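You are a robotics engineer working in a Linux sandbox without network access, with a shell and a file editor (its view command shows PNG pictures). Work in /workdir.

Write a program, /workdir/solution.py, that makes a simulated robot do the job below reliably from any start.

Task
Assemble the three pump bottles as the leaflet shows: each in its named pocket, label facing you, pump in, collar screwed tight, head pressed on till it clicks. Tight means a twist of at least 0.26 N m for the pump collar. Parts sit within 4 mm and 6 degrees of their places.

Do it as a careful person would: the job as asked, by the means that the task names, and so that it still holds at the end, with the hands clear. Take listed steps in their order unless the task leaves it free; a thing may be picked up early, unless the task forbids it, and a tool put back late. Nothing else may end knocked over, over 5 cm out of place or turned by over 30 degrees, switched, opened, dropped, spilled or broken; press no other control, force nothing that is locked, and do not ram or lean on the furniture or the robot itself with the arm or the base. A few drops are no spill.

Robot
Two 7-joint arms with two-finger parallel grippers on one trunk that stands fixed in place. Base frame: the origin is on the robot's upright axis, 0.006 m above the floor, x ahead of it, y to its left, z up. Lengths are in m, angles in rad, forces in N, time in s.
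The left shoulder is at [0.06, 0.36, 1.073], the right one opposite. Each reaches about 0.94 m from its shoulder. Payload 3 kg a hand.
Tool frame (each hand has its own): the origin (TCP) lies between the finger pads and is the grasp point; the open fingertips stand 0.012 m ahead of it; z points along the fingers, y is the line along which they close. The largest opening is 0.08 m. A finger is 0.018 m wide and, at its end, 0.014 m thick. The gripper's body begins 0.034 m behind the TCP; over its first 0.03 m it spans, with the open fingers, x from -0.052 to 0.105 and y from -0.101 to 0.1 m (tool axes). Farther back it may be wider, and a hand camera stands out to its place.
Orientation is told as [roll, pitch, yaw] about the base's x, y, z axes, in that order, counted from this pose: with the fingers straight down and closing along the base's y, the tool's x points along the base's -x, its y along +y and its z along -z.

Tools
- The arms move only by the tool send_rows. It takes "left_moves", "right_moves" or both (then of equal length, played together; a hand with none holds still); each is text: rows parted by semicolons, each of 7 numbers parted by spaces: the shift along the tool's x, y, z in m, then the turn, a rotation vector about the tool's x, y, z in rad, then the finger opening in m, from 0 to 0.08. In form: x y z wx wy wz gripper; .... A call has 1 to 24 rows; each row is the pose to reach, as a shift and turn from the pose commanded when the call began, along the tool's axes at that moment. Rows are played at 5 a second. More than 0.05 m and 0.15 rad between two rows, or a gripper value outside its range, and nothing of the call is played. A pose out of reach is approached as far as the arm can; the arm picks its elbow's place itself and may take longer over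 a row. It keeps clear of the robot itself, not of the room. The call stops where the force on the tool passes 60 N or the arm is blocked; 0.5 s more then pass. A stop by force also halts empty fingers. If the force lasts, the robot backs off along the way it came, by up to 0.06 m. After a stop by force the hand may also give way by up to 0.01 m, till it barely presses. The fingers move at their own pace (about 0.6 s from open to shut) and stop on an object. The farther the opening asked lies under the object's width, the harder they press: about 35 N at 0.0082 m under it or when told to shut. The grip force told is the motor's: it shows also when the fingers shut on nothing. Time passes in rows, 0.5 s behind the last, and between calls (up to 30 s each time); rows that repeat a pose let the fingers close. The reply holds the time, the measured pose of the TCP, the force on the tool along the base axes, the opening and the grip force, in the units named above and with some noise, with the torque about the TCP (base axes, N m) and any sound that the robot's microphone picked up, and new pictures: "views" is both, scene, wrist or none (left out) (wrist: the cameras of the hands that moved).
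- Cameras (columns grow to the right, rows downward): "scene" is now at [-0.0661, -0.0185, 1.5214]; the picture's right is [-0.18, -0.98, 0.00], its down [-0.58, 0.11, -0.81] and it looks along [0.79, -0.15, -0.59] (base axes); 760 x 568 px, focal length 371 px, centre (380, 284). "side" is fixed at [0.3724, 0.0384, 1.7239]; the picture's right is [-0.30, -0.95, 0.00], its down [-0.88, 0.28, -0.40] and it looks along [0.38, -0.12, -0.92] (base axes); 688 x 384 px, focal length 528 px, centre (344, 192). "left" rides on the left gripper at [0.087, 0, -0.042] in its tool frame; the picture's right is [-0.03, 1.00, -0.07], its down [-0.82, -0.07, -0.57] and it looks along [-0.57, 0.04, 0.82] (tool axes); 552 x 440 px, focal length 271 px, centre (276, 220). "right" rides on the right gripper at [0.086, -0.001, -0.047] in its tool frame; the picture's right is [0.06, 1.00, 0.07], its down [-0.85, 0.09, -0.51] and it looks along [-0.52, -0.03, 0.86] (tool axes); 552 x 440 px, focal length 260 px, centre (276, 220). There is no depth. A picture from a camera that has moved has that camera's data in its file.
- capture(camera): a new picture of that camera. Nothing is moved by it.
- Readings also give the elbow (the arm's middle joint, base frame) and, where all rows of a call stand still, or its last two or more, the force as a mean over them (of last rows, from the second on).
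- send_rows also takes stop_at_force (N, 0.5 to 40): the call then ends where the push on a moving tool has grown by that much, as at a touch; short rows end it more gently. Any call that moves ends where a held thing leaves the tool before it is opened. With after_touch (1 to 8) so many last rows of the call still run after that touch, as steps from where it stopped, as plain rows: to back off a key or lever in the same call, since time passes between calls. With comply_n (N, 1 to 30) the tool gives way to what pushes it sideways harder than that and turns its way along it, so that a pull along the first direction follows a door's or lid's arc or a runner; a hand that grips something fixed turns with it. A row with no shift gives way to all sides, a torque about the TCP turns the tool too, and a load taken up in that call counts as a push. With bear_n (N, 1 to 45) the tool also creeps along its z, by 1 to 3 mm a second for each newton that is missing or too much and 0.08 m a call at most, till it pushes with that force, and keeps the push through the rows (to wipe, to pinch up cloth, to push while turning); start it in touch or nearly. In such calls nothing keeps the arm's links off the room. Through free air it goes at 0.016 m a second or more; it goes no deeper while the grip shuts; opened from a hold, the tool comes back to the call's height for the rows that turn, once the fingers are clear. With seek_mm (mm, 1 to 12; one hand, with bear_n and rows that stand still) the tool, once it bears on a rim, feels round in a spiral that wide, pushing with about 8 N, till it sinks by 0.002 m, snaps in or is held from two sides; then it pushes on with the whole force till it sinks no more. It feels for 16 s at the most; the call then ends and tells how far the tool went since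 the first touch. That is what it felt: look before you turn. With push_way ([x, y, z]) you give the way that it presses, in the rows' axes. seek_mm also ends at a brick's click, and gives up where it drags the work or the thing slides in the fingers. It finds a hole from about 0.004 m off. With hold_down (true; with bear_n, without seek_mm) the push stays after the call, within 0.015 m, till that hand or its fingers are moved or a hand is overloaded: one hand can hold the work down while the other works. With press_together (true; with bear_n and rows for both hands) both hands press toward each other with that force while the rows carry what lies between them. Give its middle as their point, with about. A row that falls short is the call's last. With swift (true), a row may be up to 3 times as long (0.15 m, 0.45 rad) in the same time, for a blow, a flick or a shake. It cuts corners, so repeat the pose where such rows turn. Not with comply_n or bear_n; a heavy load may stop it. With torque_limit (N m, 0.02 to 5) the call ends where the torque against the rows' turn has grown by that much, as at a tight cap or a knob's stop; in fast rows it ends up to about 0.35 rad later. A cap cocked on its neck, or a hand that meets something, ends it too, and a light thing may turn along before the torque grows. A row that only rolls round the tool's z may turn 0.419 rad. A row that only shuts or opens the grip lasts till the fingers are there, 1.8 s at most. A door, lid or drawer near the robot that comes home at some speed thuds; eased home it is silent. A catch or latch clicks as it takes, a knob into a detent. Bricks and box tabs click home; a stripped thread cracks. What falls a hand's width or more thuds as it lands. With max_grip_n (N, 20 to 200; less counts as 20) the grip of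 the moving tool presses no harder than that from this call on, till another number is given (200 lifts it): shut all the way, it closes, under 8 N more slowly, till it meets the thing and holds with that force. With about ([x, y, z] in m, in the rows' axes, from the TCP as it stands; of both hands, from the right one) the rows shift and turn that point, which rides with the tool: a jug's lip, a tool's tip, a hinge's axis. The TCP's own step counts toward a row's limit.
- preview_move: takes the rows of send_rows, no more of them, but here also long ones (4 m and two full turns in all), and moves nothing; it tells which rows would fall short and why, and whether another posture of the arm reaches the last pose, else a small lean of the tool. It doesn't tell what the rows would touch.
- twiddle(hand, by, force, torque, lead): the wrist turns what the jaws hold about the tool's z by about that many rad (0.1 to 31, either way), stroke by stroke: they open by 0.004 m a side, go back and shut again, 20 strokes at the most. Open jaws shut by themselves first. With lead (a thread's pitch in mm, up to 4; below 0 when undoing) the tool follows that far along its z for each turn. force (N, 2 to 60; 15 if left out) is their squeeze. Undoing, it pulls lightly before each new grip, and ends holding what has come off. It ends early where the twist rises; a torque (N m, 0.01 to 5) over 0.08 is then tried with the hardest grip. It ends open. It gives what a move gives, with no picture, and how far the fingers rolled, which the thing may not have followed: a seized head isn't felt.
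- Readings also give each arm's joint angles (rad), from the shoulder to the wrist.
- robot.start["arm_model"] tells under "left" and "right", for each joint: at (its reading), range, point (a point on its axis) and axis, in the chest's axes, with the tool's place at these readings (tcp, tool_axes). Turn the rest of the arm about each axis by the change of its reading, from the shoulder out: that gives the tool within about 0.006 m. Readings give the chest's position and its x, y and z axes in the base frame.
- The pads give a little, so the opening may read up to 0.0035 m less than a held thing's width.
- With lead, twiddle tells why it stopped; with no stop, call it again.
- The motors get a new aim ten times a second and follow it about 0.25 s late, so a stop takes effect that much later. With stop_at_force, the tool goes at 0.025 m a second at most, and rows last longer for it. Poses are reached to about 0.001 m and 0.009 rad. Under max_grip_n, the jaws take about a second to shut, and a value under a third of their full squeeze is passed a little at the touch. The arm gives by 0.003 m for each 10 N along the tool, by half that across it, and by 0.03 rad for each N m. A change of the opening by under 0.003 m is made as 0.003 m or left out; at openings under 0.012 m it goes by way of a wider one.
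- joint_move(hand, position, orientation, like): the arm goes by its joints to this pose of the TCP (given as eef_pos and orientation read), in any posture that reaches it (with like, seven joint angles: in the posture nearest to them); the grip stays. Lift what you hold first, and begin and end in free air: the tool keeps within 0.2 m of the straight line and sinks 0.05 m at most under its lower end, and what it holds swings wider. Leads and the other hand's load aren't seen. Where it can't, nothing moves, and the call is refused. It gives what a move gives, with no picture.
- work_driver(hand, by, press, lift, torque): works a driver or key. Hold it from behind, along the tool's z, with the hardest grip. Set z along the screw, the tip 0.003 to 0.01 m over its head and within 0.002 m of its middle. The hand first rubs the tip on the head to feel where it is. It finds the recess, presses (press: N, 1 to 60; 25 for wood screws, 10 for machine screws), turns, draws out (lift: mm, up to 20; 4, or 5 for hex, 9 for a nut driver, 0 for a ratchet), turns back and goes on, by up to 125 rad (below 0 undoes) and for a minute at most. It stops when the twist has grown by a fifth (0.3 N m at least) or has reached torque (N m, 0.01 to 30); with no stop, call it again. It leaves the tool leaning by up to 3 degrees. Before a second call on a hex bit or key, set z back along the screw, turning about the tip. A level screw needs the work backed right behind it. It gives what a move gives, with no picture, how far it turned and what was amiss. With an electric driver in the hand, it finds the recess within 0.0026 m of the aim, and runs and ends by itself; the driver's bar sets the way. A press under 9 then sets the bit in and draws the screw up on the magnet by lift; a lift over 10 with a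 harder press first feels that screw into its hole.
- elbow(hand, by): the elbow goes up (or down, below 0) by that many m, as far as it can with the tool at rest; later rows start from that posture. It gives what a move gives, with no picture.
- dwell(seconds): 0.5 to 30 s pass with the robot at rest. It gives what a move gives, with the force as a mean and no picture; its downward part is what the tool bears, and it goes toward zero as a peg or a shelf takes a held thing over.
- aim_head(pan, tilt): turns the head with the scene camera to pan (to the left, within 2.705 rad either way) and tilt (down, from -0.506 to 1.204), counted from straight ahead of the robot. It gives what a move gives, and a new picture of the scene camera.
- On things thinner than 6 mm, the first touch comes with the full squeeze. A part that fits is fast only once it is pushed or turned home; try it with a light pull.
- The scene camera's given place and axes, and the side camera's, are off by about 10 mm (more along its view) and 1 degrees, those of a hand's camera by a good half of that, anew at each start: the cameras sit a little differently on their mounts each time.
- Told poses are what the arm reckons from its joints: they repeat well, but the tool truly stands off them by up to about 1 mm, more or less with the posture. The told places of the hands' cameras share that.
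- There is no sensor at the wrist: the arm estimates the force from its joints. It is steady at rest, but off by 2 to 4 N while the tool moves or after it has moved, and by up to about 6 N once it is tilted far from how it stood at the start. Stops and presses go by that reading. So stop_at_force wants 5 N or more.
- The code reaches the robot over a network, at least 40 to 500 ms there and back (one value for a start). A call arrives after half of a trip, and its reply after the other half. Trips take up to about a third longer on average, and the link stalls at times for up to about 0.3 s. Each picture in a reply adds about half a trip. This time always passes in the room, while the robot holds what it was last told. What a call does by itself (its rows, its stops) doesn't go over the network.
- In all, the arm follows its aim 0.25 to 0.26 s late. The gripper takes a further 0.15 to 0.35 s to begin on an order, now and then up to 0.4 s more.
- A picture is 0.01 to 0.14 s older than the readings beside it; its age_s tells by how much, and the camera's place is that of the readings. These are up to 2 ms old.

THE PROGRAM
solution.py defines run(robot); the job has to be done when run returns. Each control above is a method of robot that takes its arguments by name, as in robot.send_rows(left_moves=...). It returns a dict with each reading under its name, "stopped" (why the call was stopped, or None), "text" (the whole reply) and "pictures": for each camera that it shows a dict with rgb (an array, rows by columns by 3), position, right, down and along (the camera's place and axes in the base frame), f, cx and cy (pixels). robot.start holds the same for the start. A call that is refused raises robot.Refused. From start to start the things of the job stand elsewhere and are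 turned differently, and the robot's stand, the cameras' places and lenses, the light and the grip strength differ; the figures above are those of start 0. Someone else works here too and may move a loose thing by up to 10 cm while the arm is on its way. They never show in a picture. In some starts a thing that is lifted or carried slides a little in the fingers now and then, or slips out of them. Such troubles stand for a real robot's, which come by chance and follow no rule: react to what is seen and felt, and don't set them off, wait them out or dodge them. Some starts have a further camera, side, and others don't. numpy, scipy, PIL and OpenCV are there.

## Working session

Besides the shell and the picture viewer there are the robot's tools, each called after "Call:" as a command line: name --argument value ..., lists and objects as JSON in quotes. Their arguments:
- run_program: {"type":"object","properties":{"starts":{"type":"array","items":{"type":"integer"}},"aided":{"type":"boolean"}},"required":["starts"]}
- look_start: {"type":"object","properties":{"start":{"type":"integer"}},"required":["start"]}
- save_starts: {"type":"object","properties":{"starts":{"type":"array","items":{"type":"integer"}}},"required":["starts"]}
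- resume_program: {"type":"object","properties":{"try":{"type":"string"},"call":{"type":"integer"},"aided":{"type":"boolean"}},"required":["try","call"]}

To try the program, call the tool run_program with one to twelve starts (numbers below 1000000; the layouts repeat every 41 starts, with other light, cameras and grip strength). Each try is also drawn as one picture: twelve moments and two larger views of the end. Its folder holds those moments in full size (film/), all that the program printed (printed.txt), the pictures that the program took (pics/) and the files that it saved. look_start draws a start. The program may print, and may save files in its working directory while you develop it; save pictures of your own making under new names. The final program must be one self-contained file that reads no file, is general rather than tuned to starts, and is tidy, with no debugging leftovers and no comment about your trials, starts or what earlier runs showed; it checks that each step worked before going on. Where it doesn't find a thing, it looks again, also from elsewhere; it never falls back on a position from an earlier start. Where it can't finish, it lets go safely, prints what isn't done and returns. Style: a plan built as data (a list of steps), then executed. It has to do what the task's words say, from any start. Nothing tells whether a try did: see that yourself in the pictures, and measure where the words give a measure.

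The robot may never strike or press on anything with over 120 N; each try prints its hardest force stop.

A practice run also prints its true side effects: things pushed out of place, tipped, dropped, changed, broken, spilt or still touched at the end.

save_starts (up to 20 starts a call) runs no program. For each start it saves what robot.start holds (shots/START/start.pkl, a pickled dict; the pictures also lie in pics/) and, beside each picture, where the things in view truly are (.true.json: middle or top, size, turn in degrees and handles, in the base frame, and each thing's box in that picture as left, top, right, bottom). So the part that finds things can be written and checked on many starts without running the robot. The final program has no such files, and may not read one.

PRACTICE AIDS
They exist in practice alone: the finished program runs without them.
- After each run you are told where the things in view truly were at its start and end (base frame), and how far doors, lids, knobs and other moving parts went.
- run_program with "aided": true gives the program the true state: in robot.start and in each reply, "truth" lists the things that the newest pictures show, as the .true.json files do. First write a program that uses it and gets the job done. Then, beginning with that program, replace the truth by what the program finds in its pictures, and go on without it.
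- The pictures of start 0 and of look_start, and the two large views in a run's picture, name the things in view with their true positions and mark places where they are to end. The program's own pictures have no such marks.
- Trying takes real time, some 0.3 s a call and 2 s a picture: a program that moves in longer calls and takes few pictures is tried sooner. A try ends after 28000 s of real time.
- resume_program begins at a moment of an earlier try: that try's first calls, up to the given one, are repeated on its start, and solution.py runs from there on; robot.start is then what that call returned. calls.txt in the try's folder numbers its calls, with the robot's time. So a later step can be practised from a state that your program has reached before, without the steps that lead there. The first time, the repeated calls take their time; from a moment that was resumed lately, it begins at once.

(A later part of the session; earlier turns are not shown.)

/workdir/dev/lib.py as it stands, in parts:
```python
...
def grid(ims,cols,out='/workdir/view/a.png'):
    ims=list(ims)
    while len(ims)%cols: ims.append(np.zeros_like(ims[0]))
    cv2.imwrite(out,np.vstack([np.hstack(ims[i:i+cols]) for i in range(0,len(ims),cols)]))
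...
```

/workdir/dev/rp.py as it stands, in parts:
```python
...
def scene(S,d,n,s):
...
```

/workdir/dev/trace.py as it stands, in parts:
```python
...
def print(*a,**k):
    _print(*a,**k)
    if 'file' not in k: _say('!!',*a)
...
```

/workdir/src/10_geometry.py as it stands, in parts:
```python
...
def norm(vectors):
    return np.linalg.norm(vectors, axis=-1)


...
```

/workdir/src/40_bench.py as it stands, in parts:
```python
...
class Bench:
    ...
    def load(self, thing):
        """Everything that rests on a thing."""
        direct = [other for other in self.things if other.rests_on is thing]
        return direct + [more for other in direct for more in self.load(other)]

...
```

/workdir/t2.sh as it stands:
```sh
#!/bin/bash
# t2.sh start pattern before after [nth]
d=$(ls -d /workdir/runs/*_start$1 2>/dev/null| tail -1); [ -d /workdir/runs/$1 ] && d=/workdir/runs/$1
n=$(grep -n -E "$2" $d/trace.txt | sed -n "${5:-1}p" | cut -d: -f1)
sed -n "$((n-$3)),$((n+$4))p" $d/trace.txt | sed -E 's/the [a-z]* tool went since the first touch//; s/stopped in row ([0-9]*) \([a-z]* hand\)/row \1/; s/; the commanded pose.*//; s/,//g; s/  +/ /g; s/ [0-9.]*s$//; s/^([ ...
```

```bash
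cd /workdir && cat dev/st.py dev/rp.py dev/pic.py dev/ed.py; ls dev shots | head -120 | tr '\n' ' '
```

```text
"""load a saved state with the current solution.py"""
import sys,pickle,glob,io,types,numpy as np
sys.path.insert(0,'/workdir')
import solution as S
class R:
    class Refused(Exception): pass
def state(run,step):
    d=glob.glob(f'/workdir/runs/{run}')[0] if 'start' in run else sorted(glob.glob(f'/workdir/runs/*_start{run}'))[-1]
    r=R(); r.start,log=pickle.load(open(d+'/log.pkl','rb'))
    job=S._load(open(f'{d}/state_{step:02d}.pkl','rb'),r); S._T.job=job; S._T.f=None
    return job
"""replay a run offline with the run's own solution.py; snapshots at each picture"""
import sys,pickle,glob,types,copy,os,io,numpy as np,cv2
from lib import overlay,grid,load
class End(BaseException): pass
class Fake:
    class Refused(Exception): pass
    def __init__(s,d,upto): 
        s.d=d; s.start,s.log=pickle.load(open(d+'/log.pkl','rb')); s.i=0; s.n=0; s.upto=upto; s.files=iter(sorted((f for f in glob.glob(d+'/pics/*.png') if '/000_' not in f),key=lambda f:int(os.path.basename(f).split('_')[0])))
    def __getattr__(s,name):
        if name.startswith('__'): raise AttributeError(name)
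        def call(**k):
            if s.hook: s.hook(s.n)
            if s.n>=s.upto or s.i>=len(s.log): raise End()
            nm,r=s.log[s.i]; s.i+=1
            assert nm==name,(s.n,nm,name)
            if isinstance(r,str): raise s.Refused(r)
            s.n+=1
            for c,p in r['pictures'].items(): p['file']=next(s.files); p['rgb']=cv2.imread(p['file'])[...,::-1].copy()
            return r
        return call
def folder(n): return glob.glob(f'/workdir/runs/{n}')[0] if 'start' in n else sorted(glob.glob(f'/workdir/runs/*_start{n}'))[-1]
def snaps(name):
    """{call number: (things, view data)} as the program believed just after using that picture"""
    d=folder(name); fn=d+'/snaps.pkl'
    if os.path.exists(fn): return d,pickle.load(open(fn,'rb'))
    S=types.ModuleType('R'); sys.modules['R']=S; S._REPLAY=1
    exec(compile(open(d+'/solution.py').read(),d+'/solution.py','exec'),S.__dict__); S._T.f=io.StringIO(); S._print=lambda *a,**k:0
    R=Fake(d,1e9); out={}; last={}
    init=S.View.__init__
    def vi(v,arm,p): init(v,arm,p); last[R.n]=(arm,p,arm.width)
    S.View.__init__=vi
    def hook(n):
        if n in last and n not in out:
            arm,p,w=last[n]; B=S._T.job.bench
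            out[n]=dict(things=[(t.name,t.pose.copy(),t.scale,t.rests_on and t.rests_on.name,t.lost) for t in B.things],table=B.table,side=arm.side,pic={a:b for a,b in p.items() if a!='rgb'},width=w,told=arm.told_mount,err=arm.mount_error,balance=arm.balance,held=arm.held and arm.held.name,truth=S._T.truth,tool=arm.pose,room=B.room,backdrop=B.backdrop)
    R.hook=hook
    try: S.run(R)
    except End: pass
    except Exception as e: print('replay ended:',repr(e))
    hook(R.n); pickle.dump(out,open(fn,'wb')); return d,out
def scene(S,d,n,s):
    from lib import FakeArm
    a=FakeArm(S,s['side'],s['told']); a.mount_error=s['err']; a.balance=s['balance']; a.width=s['width']; a.pose=s['tool']
    rgb=cv2.imread(s['pic']['file'])[...,::-1].copy(); v=S.View(a,{**s['pic'],'rgb':rgb}); v.rgb=rgb
    B=S.Bench(); sh={'holder':S.HOLDER,'pump':S.PUMP,'collar':S.COLLAR,'head':S.HEAD,'tray':S.PUMP_TRAY}
    B.things=[S.Thing(nm,sh.get(nm.split()[-1]) or S.BOTTLES[nm.split()[0]],p.copy(),k,lost=l) for nm,p,k,r,l in s['things']]
    for t,x in zip(B.things,s['things']): t.rests_on=x[3] and B.named(x[3])
    if B.things: B.holder=B.things[0]; B.scale=B.holder.scale
    B.tray=next((t for t in B.things if t.kind=='tray'),None); B.table=s['table']; B.room=s['room']; B.backdrop=s['backdrop']; a.held=s['held'] and B.named(s['held'])
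    return B,v
if __name__=='__main__':
    S=load(); ims=[]
    for arg in sys.argv[1:]:
        name,ns=arg.split(':'); d,sn=snaps(name)
        for n in map(int,ns.split(',')):
            B,v=scene(S,d,n,sn[n]); im=v.rgb[...,::-1].copy()
            for t in B.things:
                if not t.lost: im[v.cells(v.project(v.edges(t,B.things)['point']))]=(255,0,255)
            cv2.putText(im,f'{name}:{n}',(4,430),0,.5,(0,255,255),1); ims.append(im)
    grid(ims,min(3,len(ims)))
"""pic.py [crop x0,y0,x1,y1,zoom] start:call,call ... -> view/a.png (rotated 180)"""
import sys,glob,os,pickle,cv2,numpy as np
from lib import grid
args=sys.argv[1:]; crop=None
if ':' not in args[0]: crop=[float(x) for x in args.pop(0).split(',')]
ims=[]
for a in args:
    name,ns=a.split(':'); d=glob.glob(f'/workdir/runs/{name}')[0] if 'start' in name else sorted(glob.glob(f'/workdir/runs/*_start{name}'))[-1]
    calls=[int(l.split()[0]) for l in open(d+'/trace.txt') if ' PIC ' in l]
    files=sorted((f for f in glob.glob(d+'/pics/*.png') if '/000_' not in f),key=lambda f:int(os.path.basename(f).split('_')[0]))
    for n in map(int,ns.split(',')):
        i=next(i for i,c in enumerate(calls) if c>=n); im=cv2.imread(files[i])[::-1,::-1]
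        if crop: x0,y0,x1,y1=map(int,crop[:4]); im=cv2.resize(im[y0:y1,x0:x1],None,fx=crop[4],fy=crop[4],interpolation=cv2.INTER_CUBIC)
        im=np.uint8(255*(im/255)**.65); cv2.putText(im,f'{name}:{calls[i]}',(4,14),0,.5,(0,255,255),1); ims.append(im)
grid(ims,min(len(ims),int(1400/ims[0].shape[1])))
import glob
def path(n): return glob.glob(f'/workdir/src/*{n}*.py')[0]
def sub(n,a,b):
    p=path(n); s=open(p).read(); assert s.count(a)==1,(p,a,s.count(a)); open(p,'w').write(s.replace(a,b))
def between(n,a,b,new):
    p=path(n); s=open(p).read(); i=s.index(a); j=s.index(b,i+1) if b else len(s); open(p,'w').write(s[:i]+new+s[j:])
dev: a1.py b1.py b2.py b3.py base.py collect.py e22.py e23.py ed.py h1.py h2.py h3.py hh.py ih.py lib.py maps.py mont.py mv.py p1.py p2.py p3.py pic.py pk.py rp.py sc.py st.py stats.py stats2.py sv.py t1.py t2.py t3.py t4.py t5.py t6.py trace.py v1.py v2.py v3.py v4.py v5.py v6.py v7.py v8.py v9.py x1.py  shots: 0 1 10 11 12 13 14 15 16 17 18 19 2 20 21 22 23 24 25 26 27 28 29 3 30 31 32 33 34 35 36 37 38 39 4 41 4100 4101 42 43 44 5 6 7 8 82 83 9 
```

```bash
cd /workdir && cat > dev/el.py <<'E'
import sys,pickle,glob,numpy as np
np.set_printoptions(precision=2,suppress=True,linewidth=200)
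d=sorted(glob.glob(f'/workdir/runs/*_start{sys.argv[1]}'))[-1]
st,log=pickle.load(open(d+'/log.pkl','rb'))
side=sys.argv[2]; n=0; last=None
a,b=(int(x) for x in sys.argv[3:5]) if len(sys.argv)>3 else (0,9999)
for name,r in log:
    if isinstance(r,str): continue
    n+=1
    if name=='capture' or not a<=n<=b: continue
    q=np.array(r[side+'_joint angles'])
    if last is None or abs(q-last).max()>0.12 or r['stopped']:
        print(n,name[:4],np.array(r[side+'_eef_pos']),np.array(r[side+'_orientation']),'q',q,'el',np.array(r[side+'_elbow']),'F',np.array(r[side+'_ft_force']).round(0),(r['stopped'] or '')[28:70]); last=q
E
python dev/el.py 207 left; python - <<'E'
import pickle,numpy as np
np.set_printoptions(precision=3,suppress=True,linewidth=200)
st,log=pickle.load(open('/workdir/runs/027_start207/log.pkl','rb'))
for k,v in st['arm_model']['left'].items(): print(k,np.array(v))
E
```

```text
1 send [0.42 0.42 1.1 ] [0. 0. 0.] q [ 0.09 -0.61 -0.22  2.56 -0.14  1.18 -0.04] el [-0.05  0.39  1.38] F [ 0. -1.  1.] 
7 send [0.62 0.18 1.1 ] [ 0.    0.15 -0.  ] q [0.29 0.19 0.01 1.72 0.04 1.38 0.28] el [0.2  0.32 1.37] F [-1. -2. -1.] 
9 send [0.62 0.45 1.1 ] [-0.    0.15  0.  ] q [ 0.03  0.13 -0.19  1.81  0.    1.35 -0.16] el [0.18 0.37 1.38] F [-2.  1.  2.] 
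11 send [0.66 0.34 1.  ] [-0.    0.06 -1.1 ] q [ 0.07  0.25 -0.03  1.93 -0.05  1.   -1.03] el [0.22 0.35 1.36] F [-0.  0.  1.] 
13 send [0.62 0.27 1.  ] [0.   0.06 0.  ] q [ 0.21  0.16 -0.06  2.04  0.02  0.99  0.14] el [0.19 0.34 1.37] F [ 1. -0.  0.] 
15 send [0.68 0.23 1.01] [0.   0.21 1.1 ] q [ 0.32  0.35 -0.18  1.76  0.29  1.12  1.11] el [0.24 0.32 1.34] F [-2. -0.  2.] 
17 send [0.42 0.42 1.1 ] [-0. -0. -0.] q [ 0.17 -0.62 -0.3   2.57 -0.19  1.18 -0.  ] el [-0.05  0.4   1.38] F [ 1. -1. -0.] 
25 send [0.42 0.42 1.1 ] [-0. -0. -0.] q [ 0.17 -0.62 -0.3   2.57 -0.18  1.18 -0.  ] el [-0.05  0.4   1.38] F [-1. -1.  1.] d): the force on the tool changed by as mu
29 send [0.69 0.32 0.95] [-0.01 -0.14 -1.57] q [ 0.35  0.4  -0.35  1.88  0.35  0.92 -1.77] el [0.25 0.32 1.33] F [-0.  0.  1.] 
31 send [0.42 0.42 1.1 ] [0. 0. 0.] q [ 0.2  -0.63 -0.32  2.56 -0.2   1.19  0.01] el [-0.06  0.41  1.38] F [ 1. -0. -0.] 
39 send [0.42 0.42 1.1 ] [0. 0. 0.] q [ 0.2  -0.63 -0.32  2.56 -0.2   1.19  0.01] el [-0.05  0.41  1.38] F [ 1. -0. -0.] ): the force on the tool changed by as muc
47 send [0.69 0.21 0.93] [ 0.    0.   -2.09] q [ 0.47  0.47 -0.26  1.83  0.15  0.87 -1.94] el [0.26 0.28 1.32] F [-1. -0.  0.] 
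50 send [0.69 0.2  0.86] [ 0.   0.  -2.1] q [ 0.44  0.59 -0.22  1.83  0.17  0.74 -1.96] el [0.29 0.27 1.29] F [ 0. -0.  1.] 
53 send [ 0.65 -0.12  0.9 ] [ 0.01  0.01 -0.01] q [ 0.97  0.93 -0.45  1.18  0.39  1.13  0.5 ] el [0.26 0.14 1.2 ] F [ 0. -2.  0.] 
56 send [ 0.65 -0.12  0.86] [ 0.   -0.01 -0.  ] q [ 0.98  0.98 -0.46  1.18  0.43  1.07  0.49] el [0.26 0.13 1.19] F [ 0. -0.  3.] : the force on the tool changed by as much
61 send [0.43 0.4  1.09] [0.01 0.01 0.01] q [ 0.74 -0.78 -0.71  2.54 -0.5   1.28  0.35] el [-0.03  0.52  1.34] F [-0. -2.  1.] ): the arm was blocked; the commanded pose
62 send [0.43 0.4  1.1 ] [0.01 0.01 0.  ] q [ 0.68 -0.76 -0.68  2.54 -0.47  1.27  0.31] el [-0.04  0.51  1.35] F [-1. -1.  0.] : the arm was blocked; the commanded pose 
67 send [0.65 0.34 0.93] [ 0.    0.01 -0.03] q [ 0.84  0.48 -0.86  2.02  0.47  0.86 -0.32] el [0.24 0.26 1.33] F [-1. -0. -1.] 
70 send [0.65 0.34 0.86] [-0.01 -0.01 -0.03] q [ 0.75  0.6  -0.75  2.02  0.62  0.74 -0.41] el [0.27 0.24 1.3 ] F [-0. -0.  3.] 
73 send [ 0.65 -0.04  0.9 ] [-0.   -0.01 -0.78] q [ 1.    0.77 -0.52  1.5   0.43  0.99 -0.42] el [0.24 0.15 1.25] F [-2.  0. -1.] 
78 send [ 0.65 -0.04  0.86] [-0.01  0.   -0.78] q [ 0.99  0.82 -0.51  1.49  0.46  0.95 -0.44] el [0.25 0.15 1.23] F [ 1. -1.  2.] : the force on the tool changed by as much
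83 send [ 0.54 -0.04  0.98] [-0.   -0.09  0.01] q [ 1.45  0.41 -0.81  1.94  0.31  0.86  0.5 ] el [0.14 0.19 1.34] F [ 2. -0.  1.] 
85 send [0.76 0.26 0.93] [ 0.    0.   -1.01] q [ 0.58  0.72 -0.56  1.51  0.42  1.04 -1.09] el [0.3  0.25 1.26] F [-0.  0. -1.] 
91 send [0.65 0.04 0.9 ] [0.   0.   0.53] q [ 1.17  0.76 -0.8   1.69  0.64  0.98  0.66] el [0.22 0.15 1.26] F [ 0. -0.  1.] 
94 send [0.65 0.04 0.86] [0.   0.   0.52] q [ 1.13  0.81 -0.75  1.68  0.67  0.93  0.64] el [0.23 0.14 1.25] F [1. 1. 2.] : the force on the tool changed by as much
99 send [0.54 0.04 0.98] [-0.  -0.1  0. ] q [ 1.53  0.27 -0.95  2.13  0.24  0.78  0.43] el [0.13 0.23 1.36] F [2. 1. 0.] 
101 send [0.46 0.28 1.05] [-0.01 -0.04  0.  ] q [ 1.13 -0.65 -0.86  2.53 -0.56  1.09  0.64] el [0.05 0.52 1.36] F [ 1. -1.  1.] : the arm was blocked (forearm on somethin
102 send [0.46 0.3  1.06] [-0.   -0.04 -0.  ] q [ 1.04 -0.67 -0.81  2.55 -0.54  1.1   0.59] el [0.04 0.52 1.36] F [ 0. -2.  1.] : the arm was blocked (forearm on somethin
103 send [0.45 0.31 1.06] [-0.   -0.04 -0.01] q [ 0.95 -0.67 -0.76  2.56 -0.51  1.11  0.53] el [0.02 0.52 1.36] F [-0.  0. -1.] : the arm was blocked (forearm on somethin
104 send [0.44 0.34 1.07] [ 0.01 -0.04 -0.01] q [ 0.89 -0.73 -0.75  2.57 -0.53  1.17  0.48] el [0.   0.52 1.35] F [ 1. -3. -1.] : the arm was blocked; the commanded pose 
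105 send [0.44 0.34 1.07] [ 0.01 -0.03 -0.01] q [ 0.83 -0.7  -0.7   2.57 -0.49  1.16  0.44] el [-0.01  0.51  1.35] F [ 1. -1. -1.] : the arm was blocked; the commanded pose 
106 send [0.43 0.39 1.09] [ 0.01 -0.01 -0.01] q [ 0.7  -0.75 -0.67  2.56 -0.47  1.24  0.32] el [-0.04  0.51  1.35] F [-1. -0. -1.] : the arm was blocked (forearm on somethin
at [ 0.376  0.018  0.118  2.099 -0.002  1.024  0.495]
range [[-2.862  2.862]
 [-1.728  1.728]
 [-2.862  2.862]
 [ 0.105  3.037]
 [-2.862  2.862]
 [-0.576  3.124]
 [-3.648  2.077]]
point [[0.06  0.36  0.   ]
 [0.06  0.36  0.   ]
 [0.065 0.358 0.316]
 [0.138 0.319 0.315]
 [0.464 0.143 0.186]
 [0.464 0.143 0.186]
 [0.542 0.101 0.079]]
axis [[ 0.     0.    -1.   ]
 [ 0.367  0.93   0.   ]
 [-0.017  0.006 -1.   ]
 [ 0.474  0.88  -0.002]
 [-0.752  0.406  0.519]
 [ 0.475  0.88  -0.   ]
 [-0.001  0.     1.   ]]
slides [False False False False False False False]
tcp [ 0.542  0.101 -0.021]
tool_axes [[-1.     0.    -0.001]
 [ 0.     1.    -0.   ]
 [ 0.001 -0.    -1.   ]]
```

View /workdir/runs/027_start207/film.png

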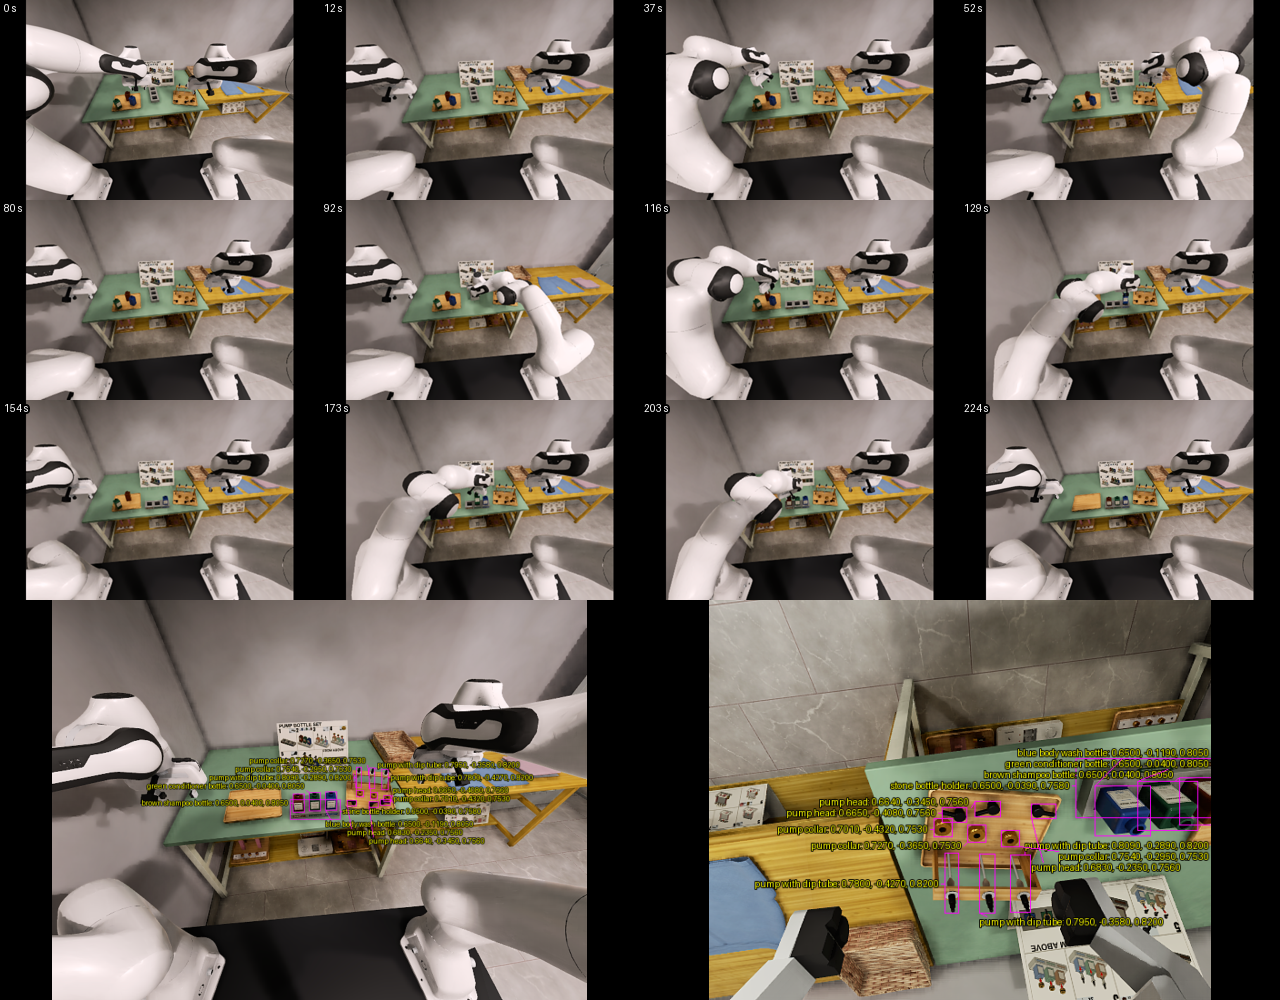

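```bash
cd /workdir && cat dev/lib.py | head -40; ls shots/2 shots/2/pics; cat > dev/wall.py <<'E'
import pickle,json,glob,numpy as np,cv2,sys
from lib import grid
ims=[]
for n in list(range(40)):
    st=pickle.load(open(f'/workdir/shots/{n}/start.pkl','rb')); p=st['pictures']['scene']
    T=json.load(open(glob.glob(f'/workdir/shots/{n}/pics/*scene.true.json')[0]))
    T=T if isinstance(T,list) else T.get('things',T)
    h=[t for t in T if 'holder' in t['name']]
    z=h[0]['centre'][2]-.018 if h else .74
    xs=np.arange(1.35,0.25,-.005); ys=np.arange(1.0,-.7,-.005)
    P=np.stack(np.meshgrid(xs,ys,z,indexing='ij'),-1)[:,:,0]-p['position']
    d=P@p['along']; u=p['cx']+p['f']*(P@p['right'])/d; v=p['cy']+p['f']*(P@p['down'])/d
    im=cv2.remap(np.array(p['rgb'])[...,::-1].copy(),u.astype('f4'),v.astype('f4'),1)
    for y in(.5,.6,.7): im[:,int((1-y)/.005)]=(0,0,255)
    im[int((1.35-.55)/.005)]=(0,0,255)
    cv2.putText(im,str(n),(4,14),0,.5,(0,255,255),1); ims.append(im[:,:260])
grid(ims,7)
E
cd dev && python wall.py
```

```text
import sys,glob,pickle,numpy as np,cv2,types
np.set_printoptions(precision=4,suppress=True,linewidth=170)
def load(*names):
    m=types.ModuleType('S'); sys.modules['S']=m
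    for f in sorted(glob.glob('/workdir/src/*.py')):
        if not names or any(n in f for n in names): exec(compile(open(f).read(),f,'exec'),m.__dict__)
    return m
def runs(pat='01[89]'): return sorted(glob.glob(f'/workdir/runs/{pat}_start*/data.pkl'))
class FakeArm:
    def __init__(s,S,side,mount): s.S=S; s.side=side; s.told_mount=mount; s.mount_error=np.zeros(6); s.width=.08; s.held=None; s.balance=None
    @property
    def mount(s): return s.told_mount@s.S.pose(s.mount_error[:3],s.mount_error[3:])
def true_things(S,T):
    h=[t for t in T if 'holder' in t['name']][0]; k=h['size'][0]/.26; tz=(h['centre'][2]-.018*k+h['foot_top_z'][0]+h['foot_top_z'][1]-.036*k)/3
    out=[]
    for t in T:
        n=t['name']; x,y,z=t['centre']; a=np.radians(t['yaw'])
        if 'holder' in n: sh,z,n=S.HOLDER,tz,'holder'
        elif n.endswith('bottle'): sh,z,n=S.BOTTLES[n.split()[0]],z-.058*k,n.split()[0]+' bottle'
        elif 'dip' in n: sh,z,n=S.PUMP,tz+.12*k,'pump'
        elif 'collar' in n: sh,z,n=S.COLLAR,tz+.005*k,'collar'
        elif 'head' in n: sh,z,n=S.HEAD,tz+.005*k,'head'; x,y=np.array([x,y])+.01275*k*np.array([-np.sin(a),np.cos(a)])
        elif n=='pump tray': sh,z=S.PUMP_TRAY,tz
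        else: continue
        out.append(S.Thing(n,sh,S.upright(x,y,z,a),k))
    return out
def dataset(S,f):
    d=pickle.load(open(f,'rb')); arms={}; V=[]
    for l in d['log'][1::-1]+d['log'][2:]:
        a=arms.setdefault(l['side'],FakeArm(S,l['side'],l['mount'])); a.width=l['width']
        v=S.View(a,l['pic']); v.tag=l['tag']; v.rgb=l['pic']['rgb']; V.append(v)
    V[:2]=V[1::-1]
    return arms,V,true_things(S,d['things']),d
def overlay(S,v,things,allt=None,s=3,crop=None,size=None):
    im=cv2.resize(v.rgb[...,::-1],None,fx=s,fy=s,interpolation=cv2.INTER_CUBIC)
    for t in things:
        p=v.edges(t,allt or things)["point"]
        for q in v.project(p): cv2.circle(im,tuple(int(round(c)) for c in (q+.5)*s-.5),1,(255,0,255),-1)
    if crop is not None:
        c=(v.project(np.array(crop))*s).astype(int); w,h=size
shots/2:
pics
start.pkl

shots/2/pics:
000_left.json
000_left.png
000_left.true.json
000_right.json
000_right.png
000_right.true.json
000_scene.json
000_scene.png
000_scene.true.json
000_side.json
000_side.png
000_side.true.json
```

View /workdir/view/a.png

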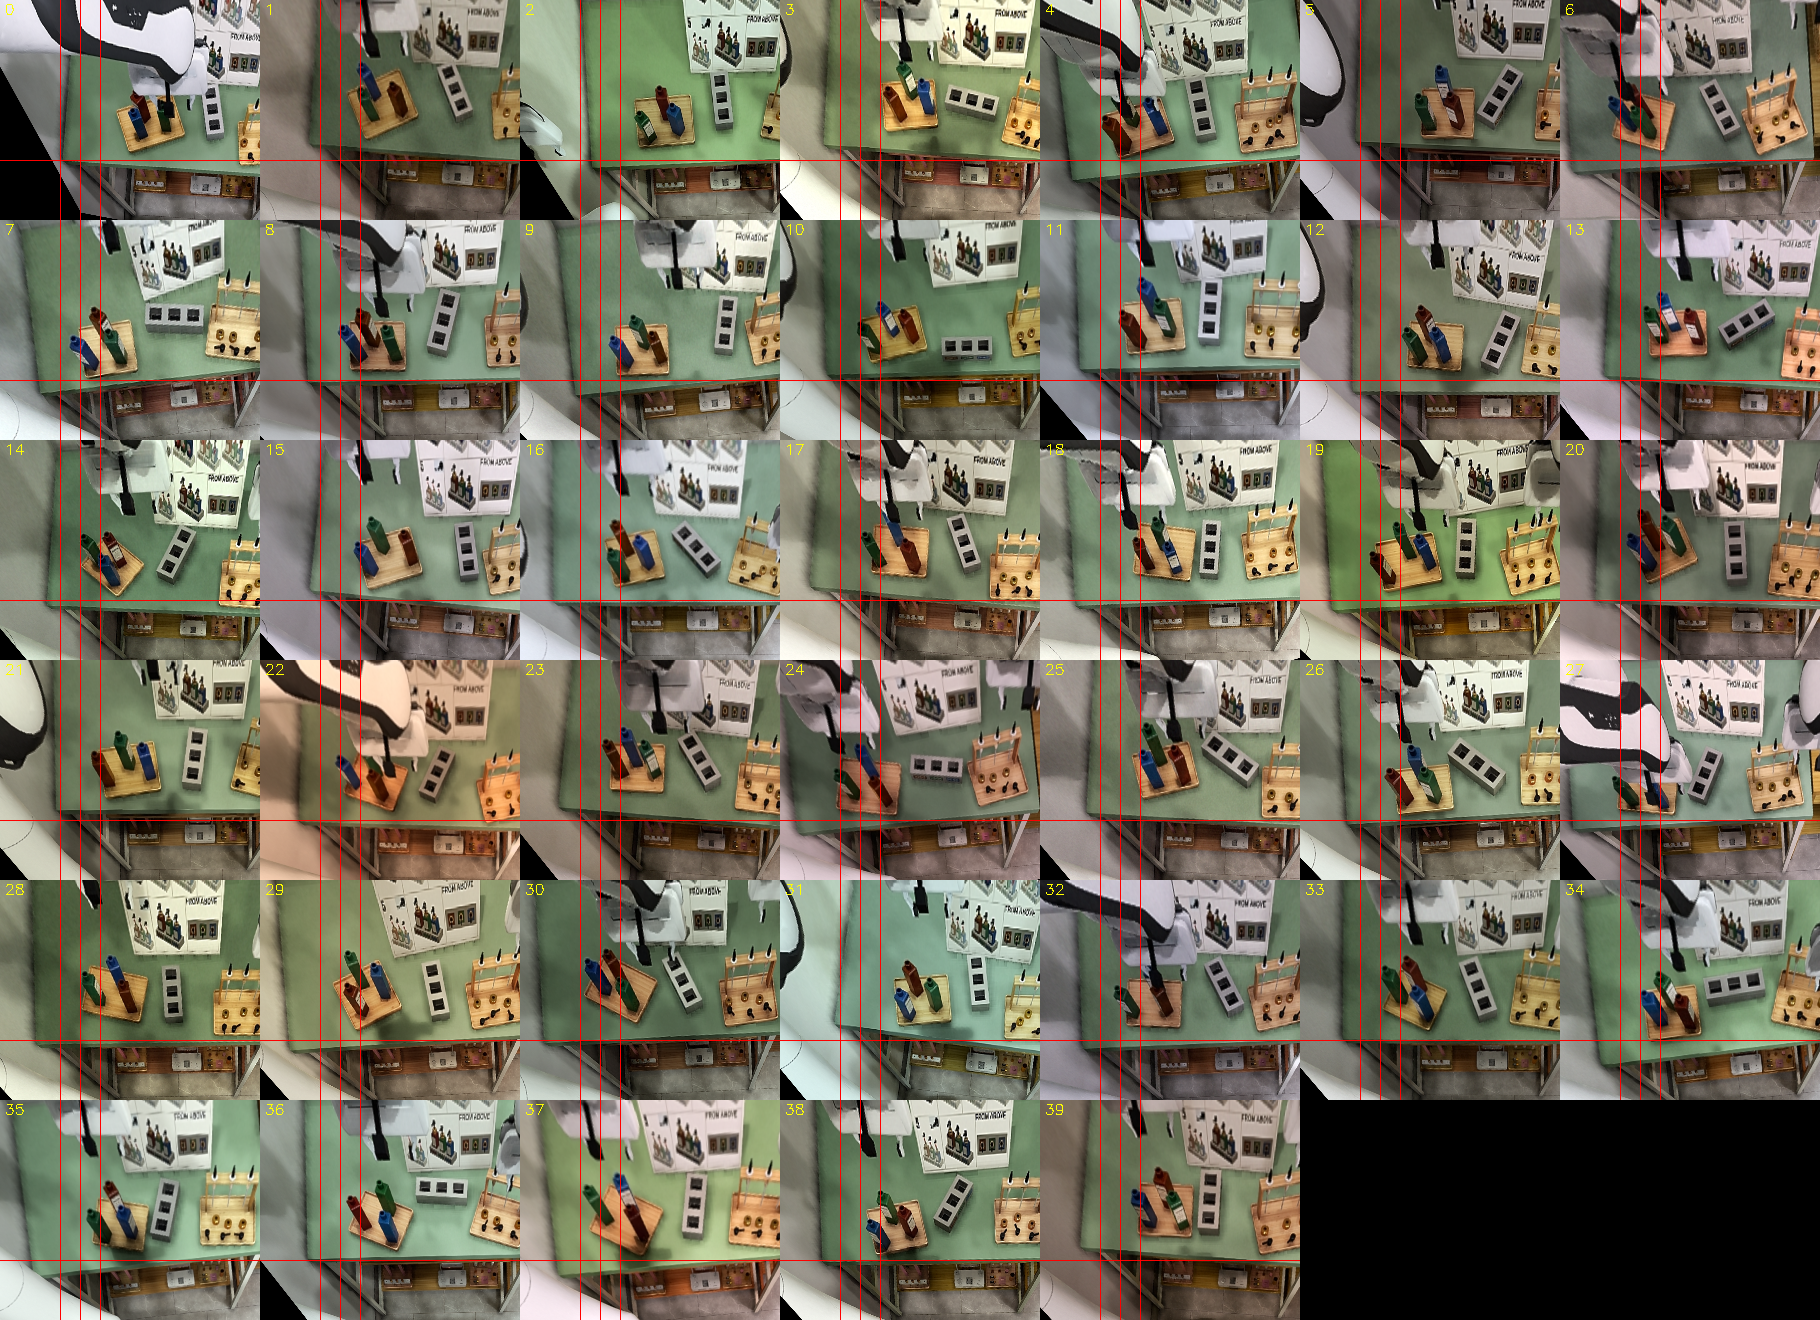

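```bash
cd /workdir && cat > dev/el2.py <<'E'
import sys,pickle,glob,numpy as np
np.set_printoptions(precision=2,suppress=True,linewidth=200)
for d in sorted(glob.glob(f'/workdir/runs/{sys.argv[1]}_start*/log.pkl')):
    st,log=pickle.load(open(d,'rb')); R=[r for n,r in log if not isinstance(r,str) and n!='capture']
    A=lambda k:np.array([r[k] for r in R])
    le,lp,rp,re,lq,rq=A('left_elbow'),A('left_eef_pos'),A('right_eef_pos'),A('right_elbow'),A('left_joint angles'),A('right_joint angles')
    away=np.linalg.norm(lp-lp[0],axis=1)>.03
    if not away.any(): continue
    i=le[:,1].argmax(); j=np.where(away,le[:,1],0).argmax()
    print(d.split('/')[3][4:],'el',le[i,1].round(2),lp[i],'away',le[j,1].round(2),lp[j],'| Lmax',lp[lp[:,1].argmax()],'Lmin',lp[lp[:,1].argmin()],'Rmax',rp[rp[:,1].argmax()],'xmin',lp[away,0].min().round(2))
E
python dev/el2.py '02[2347]'; ./t2.sh 210 'fell short' 12 4 1
```

```text
start10 el 0.45 [0.74 0.44 0.94] away 0.45 [0.74 0.44 0.94] | Lmax [0.57 0.53 0.94] Lmin [ 0.66 -0.06  0.9 ] Rmax [0.61 0.04 0.94] xmin 0.56
start104 el 0.47 [0.42 0.42 1.1 ] away 0.43 [0.68 0.47 0.96] | Lmax [0.64 0.56 0.96] Lmin [ 0.58 -0.18  0.85] Rmax [0.71 0.06 0.94] xmin 0.52
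start105 el 0.43 [0.44 0.38 1.09] away 0.43 [0.44 0.38 1.09] | Lmax [0.72 0.57 0.96] Lmin [ 0.64 -0.    0.91] Rmax [0.73 0.05 0.9 ] xmin 0.44
start106 el 0.49 [0.42 0.42 1.1 ] away 0.42 [0.63 0.58 1.  ] | Lmax [0.54 0.63 0.96] Lmin [0.61 0.08 0.89] Rmax [0.67 0.17 0.94] xmin 0.5
start107 el 0.42 [0.42 0.42 1.1 ] away 0.38 [0.7  0.43 1.01] | Lmax [0.67 0.51 0.96] Lmin [0.8  0.01 0.84] Rmax [ 0.73 -0.    0.91] xmin 0.62
start108 el 0.45 [0.42 0.42 1.1 ] away 0.41 [0.67 0.58 0.94] | Lmax [0.67 0.58 0.94] Lmin [ 0.68 -0.02  0.95] Rmax [0.72 0.07 0.91] xmin 0.57
start200 el 0.42 [0.42 0.42 1.1 ] away 0.39 [0.76 0.54 0.97] | Lmax [0.65 0.55 0.96] Lmin [0.64 0.02 0.87] Rmax [0.64 0.18 0.93] xmin 0.54
start201 el 0.53 [0.42 0.42 1.1 ] away 0.42 [0.62 0.62 0.96] | Lmax [0.62 0.62 0.96] Lmin [ 0.7  -0.12  0.77] Rmax [0.57 0.22 0.95] xmin 0.48
start202 el 0.46 [0.42 0.42 1.1 ] away 0.39 [0.51 0.49 0.94] | Lmax [0.51 0.49 0.94] Lmin [ 0.65 -0.12  0.83] Rmax [0.63 0.16 0.91] xmin 0.51
start203 el 0.4 [0.42 0.42 1.1 ] away 0.38 [0.74 0.41 1.  ] | Lmax [0.62 0.45 1.1 ] Lmin [ 0.63 -0.15  0.83] Rmax [0.65 0.17 1.02] xmin 0.55
start205 el 0.4 [0.42 0.42 1.1 ] away 0.39 [0.5  0.36 1.07] | Lmax [0.62 0.45 1.1 ] Lmin [ 0.64 -0.22  0.79] Rmax [0.6  0.12 0.85] xmin 0.48
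start206 el 0.47 [0.81 0.54 0.94] away 0.47 [0.81 0.54 0.94] | Lmax [0.81 0.54 0.94] Lmin [ 0.6  -0.05  1.  ] Rmax [0.68 0.15 0.9 ] xmin 0.46
start201 el 0.57 [0.42 0.42 1.1 ] away 0.46 [0.48 0.21 1.  ] | Lmax [0.73 0.65 0.97] Lmin [0.5  0.03 0.99] Rmax [0.57 0.23 0.94] xmin 0.48
start205 el 0.41 [0.42 0.42 1.1 ] away 0.39 [0.49 0.36 1.07] | Lmax [0.62 0.45 1.1 ] Lmin [ 0.6  -0.11  0.85] Rmax [0.6  0.05 0.85] xmin 0.49
start206 el 0.47 [0.81 0.53 0.94] away 0.47 [0.81 0.53 0.94] | Lmax [0.81 0.53 0.94] Lmin [ 0.65 -0.05  0.89] Rmax [0.67 0.11 0.9 ] xmin 0.55
start207 el 0.41 [0.42 0.42 1.1 ] away 0.37 [0.62 0.45 1.1 ] | Lmax [0.62 0.45 1.1 ] Lmin [0.62 0.18 1.1 ] Rmax [ 0.82 -0.04  0.84] xmin 0.62
start208 el 0.52 [0.42 0.42 1.1 ] away 0.4 [0.76 0.49 0.92] | Lmax [0.76 0.49 0.92] Lmin [ 0.66 -0.03  0.89] Rmax [0.66 0.13 0.91] xmin 0.56
start209 el 0.48 [0.42 0.42 1.1 ] away 0.41 [0.6  0.63 0.94] | Lmax [0.6  0.63 0.94] Lmin [ 0.7  -0.09  0.75] Rmax [0.59 0.23 1.01] xmin 0.51
start206 el 0.46 [0.81 0.53 0.94] away 0.46 [0.81 0.53 0.94] | Lmax [0.81 0.53 0.94] Lmin [ 0.64 -0.04  0.89] Rmax [0.66 0.12 0.9 ] xmin 0.54
start207 el 0.52 [0.44 0.34 1.07] away 0.52 [0.44 0.34 1.07] | Lmax [0.62 0.45 1.1 ] Lmin [ 0.65 -0.12  0.88] Rmax [ 0.68 -0.04  0.77] xmin 0.43
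start210 el 0.47 [0.42 0.42 1.1 ] away 0.37 [0.62 0.45 1.1 ] | Lmax [0.62 0.45 1.1 ] Lmin [ 0.68 -0.1   0.91] Rmax [0.68 0.09 0.93] xmin 0.59
start211 el 0.47 [0.69 0.72 0.94] away 0.47 [0.69 0.72 0.94] | Lmax [0.69 0.72 0.94] Lmin [0.68 0.01 0.78] Rmax [0.59 0.18 1.01] xmin 0.49
start212 el 0.4 [0.61 0.54 0.86] away 0.4 [0.61 0.54 0.86] | Lmax [0.5  0.56 0.94] Lmin [ 0.68 -0.1   0.76] Rmax [0.62 0.24 0.88] xmin 0.5
start213 el 0.46 [0.42 0.42 1.1 ] away 0.4 [0.55 0.54 0.94] | Lmax [0.55 0.54 0.94] Lmin [ 0.56 -0.03  0.96] Rmax [0.64 0.15 0.93] xmin 0.54
270 r let_go.move [.6833 -.0072 .8972] [.003 .002 .581] F [-.3 1.9 1.6] M -.22 w .0616 0
271 PIC right screw_collar.let_go.picture
 spot holder True .76 moved [.5 .3 . ] .1 err [-.2 -.2 -.9] yaw 0 tilt 0/0
 axis third collar .79 [-.1 . -. ] -.0 err [ .7 -.1 -.6] yaw 0 tilt 0/0
272 r let_go.move [.6838 -.007 .9497] [.005 .002 .583] F [1.2 2.0 .9] M -.23 w .0616 0
== STEP 12 lay the right collar on after call 272
 plan second collar right cost 4.0 lean .0 at [. . .0248] way [. . 1.]
 plan second collar right cost 4.0 lean .0 at [. . .0248] way [. . 1.]
273 r travel.move [.7488 -.203 .8452] [.0 -.002 .068] F [-1.8 3.4 1.1] M -.05 w .0465 0
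274 PIC right take.approach.picture
 spot second collar True .74 moved [ 2.2 -1. . ] .0 err [-.1 -.8 -.5] yaw 0 tilt 0/0
275 r take.move [.7556 -.204 .821] [-.007 -.042 .068] F [-4.4 .4 20.0] M .05 w .0465 0
!! Trying to lay the right collar on: the right hand did not get to its place (it fell short).
276 r feel [.7544 -.2038 .8797] [-.002 -.002 .068] F [.5 2.1 -1.7] M -.27 w .0465 0
 plan second collar right cost 4.2 lean .0 at [. . .0248] way [. . 1.]
277 r travel.move [.7524 -.2039 .8444] [-.002 -.002 .07] F [.8 1.9 .3] M -.11 w .0465 0
278 PIC right take.approach.picture
```

```bash
cd /workdir && ./t2.sh 210 'fell short' 3 22 2; cd dev && python pic.py 210:274,278,282
```

```text
278 PIC right take.approach.picture
 spot second collar True .77 moved [.9 .2 . ] .0 err [-.1 -.6 -.5] yaw 0 tilt 0/0
279 r take.move [.7565 -.2037 .8209] [-.005 -.04 .068] F [-.6 .7 17.4] M -.06 w .0465 0
!! Trying to lay the right collar on: the right hand did not get to its place (it fell short).
280 r feel [.7555 -.2041 .8789] [-.002 -.002 .068] F [-.7 2.9 -1.8] M -.29 w .0465 0
 plan second collar right cost 4.1 lean .4 at [. . .017] way [. . 1.]
281 r travel.move [.7537 -.2033 .8377] [.002 .396 1.899] F [1.1 1.2 1.6] M -.22 w .0465 0
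282 PIC right take.approach.picture
 spot second collar True .80 moved [ 1. -. .] .0 err [-.1 -.6 -.5] yaw 0 tilt 0/0
283 r take.move [.7542 -.2037 .8019] [.002 .396 1.899] F [-.1 1.1 .7] M -.09 w .0465 0
284 r reach.feel [.7535 -.2035 .7663] [.002 .396 1.901] F [.8 .4 .1] M .03 w .0465 0
285 r take.grip [.7537 -.2034 .7667] [.002 .396 1.901] F [-.1 .6 .4] M .04 w .0364 61
286 r take.move [.7538 -.2035 .8368] [.003 .405 1.901] F [-.2 1.4 -.3] M -.1 w .0364 60
287 r travel.move [.6812 -.0931 .9368] [.002 .396 .777] F [-1.8 2.2 -.1] M .02 w .0364 61
288 PIC right put.present.picture
 inhand second collar .32 [. . .] [-. -. .] err [ .1 -.4 -.4] yaw 0 tilt 0/0
 spot holder True .74 moved [-.1 .2 . ] -.1 err [-.3 -. -.9] yaw 0 tilt 0/0
 spot blue bottle True .83 moved [.1 .2 . ] .0 err [-.3 -.3 -.4] yaw -1 tilt 0/0
289 r settle.move [.6825 -.0934 .9362] [.002 .398 .777] F [-1.9 1.1 -.1] M .0 w .0364 62
290 r put.feel [.6823 -.0935 .8852] [.0 .398 .777] F [.2 2.9 -.6] M .06 w .0364 62 TOUCH
291 r let_go.release [.6823 -.0935 .8852] [.0 .396 .777] F [-.1 3.2 -.6] M .03 w .0624 0
292 r let_go.move [.6821 -.0935 .9033] [.0 .396 .777] F [-.2 1.7 .3] M -.17 w .0624 0
293 PIC right put.let_go.picture
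 spot holder True .70 moved [-.3 -.6 . ] .0 err [-.6 -.6 -.9] yaw 0 tilt 0/0
 axis second collar .69 [-.1 .1 .1] .0 err [-.6 -1. .7] yaw 0 tilt 0/0
294 r let_go.move [.6818 -.0934 .9546] [.0 .396 .777] F [-.6 1.6 -.3] M -.11 w .0624 0
```

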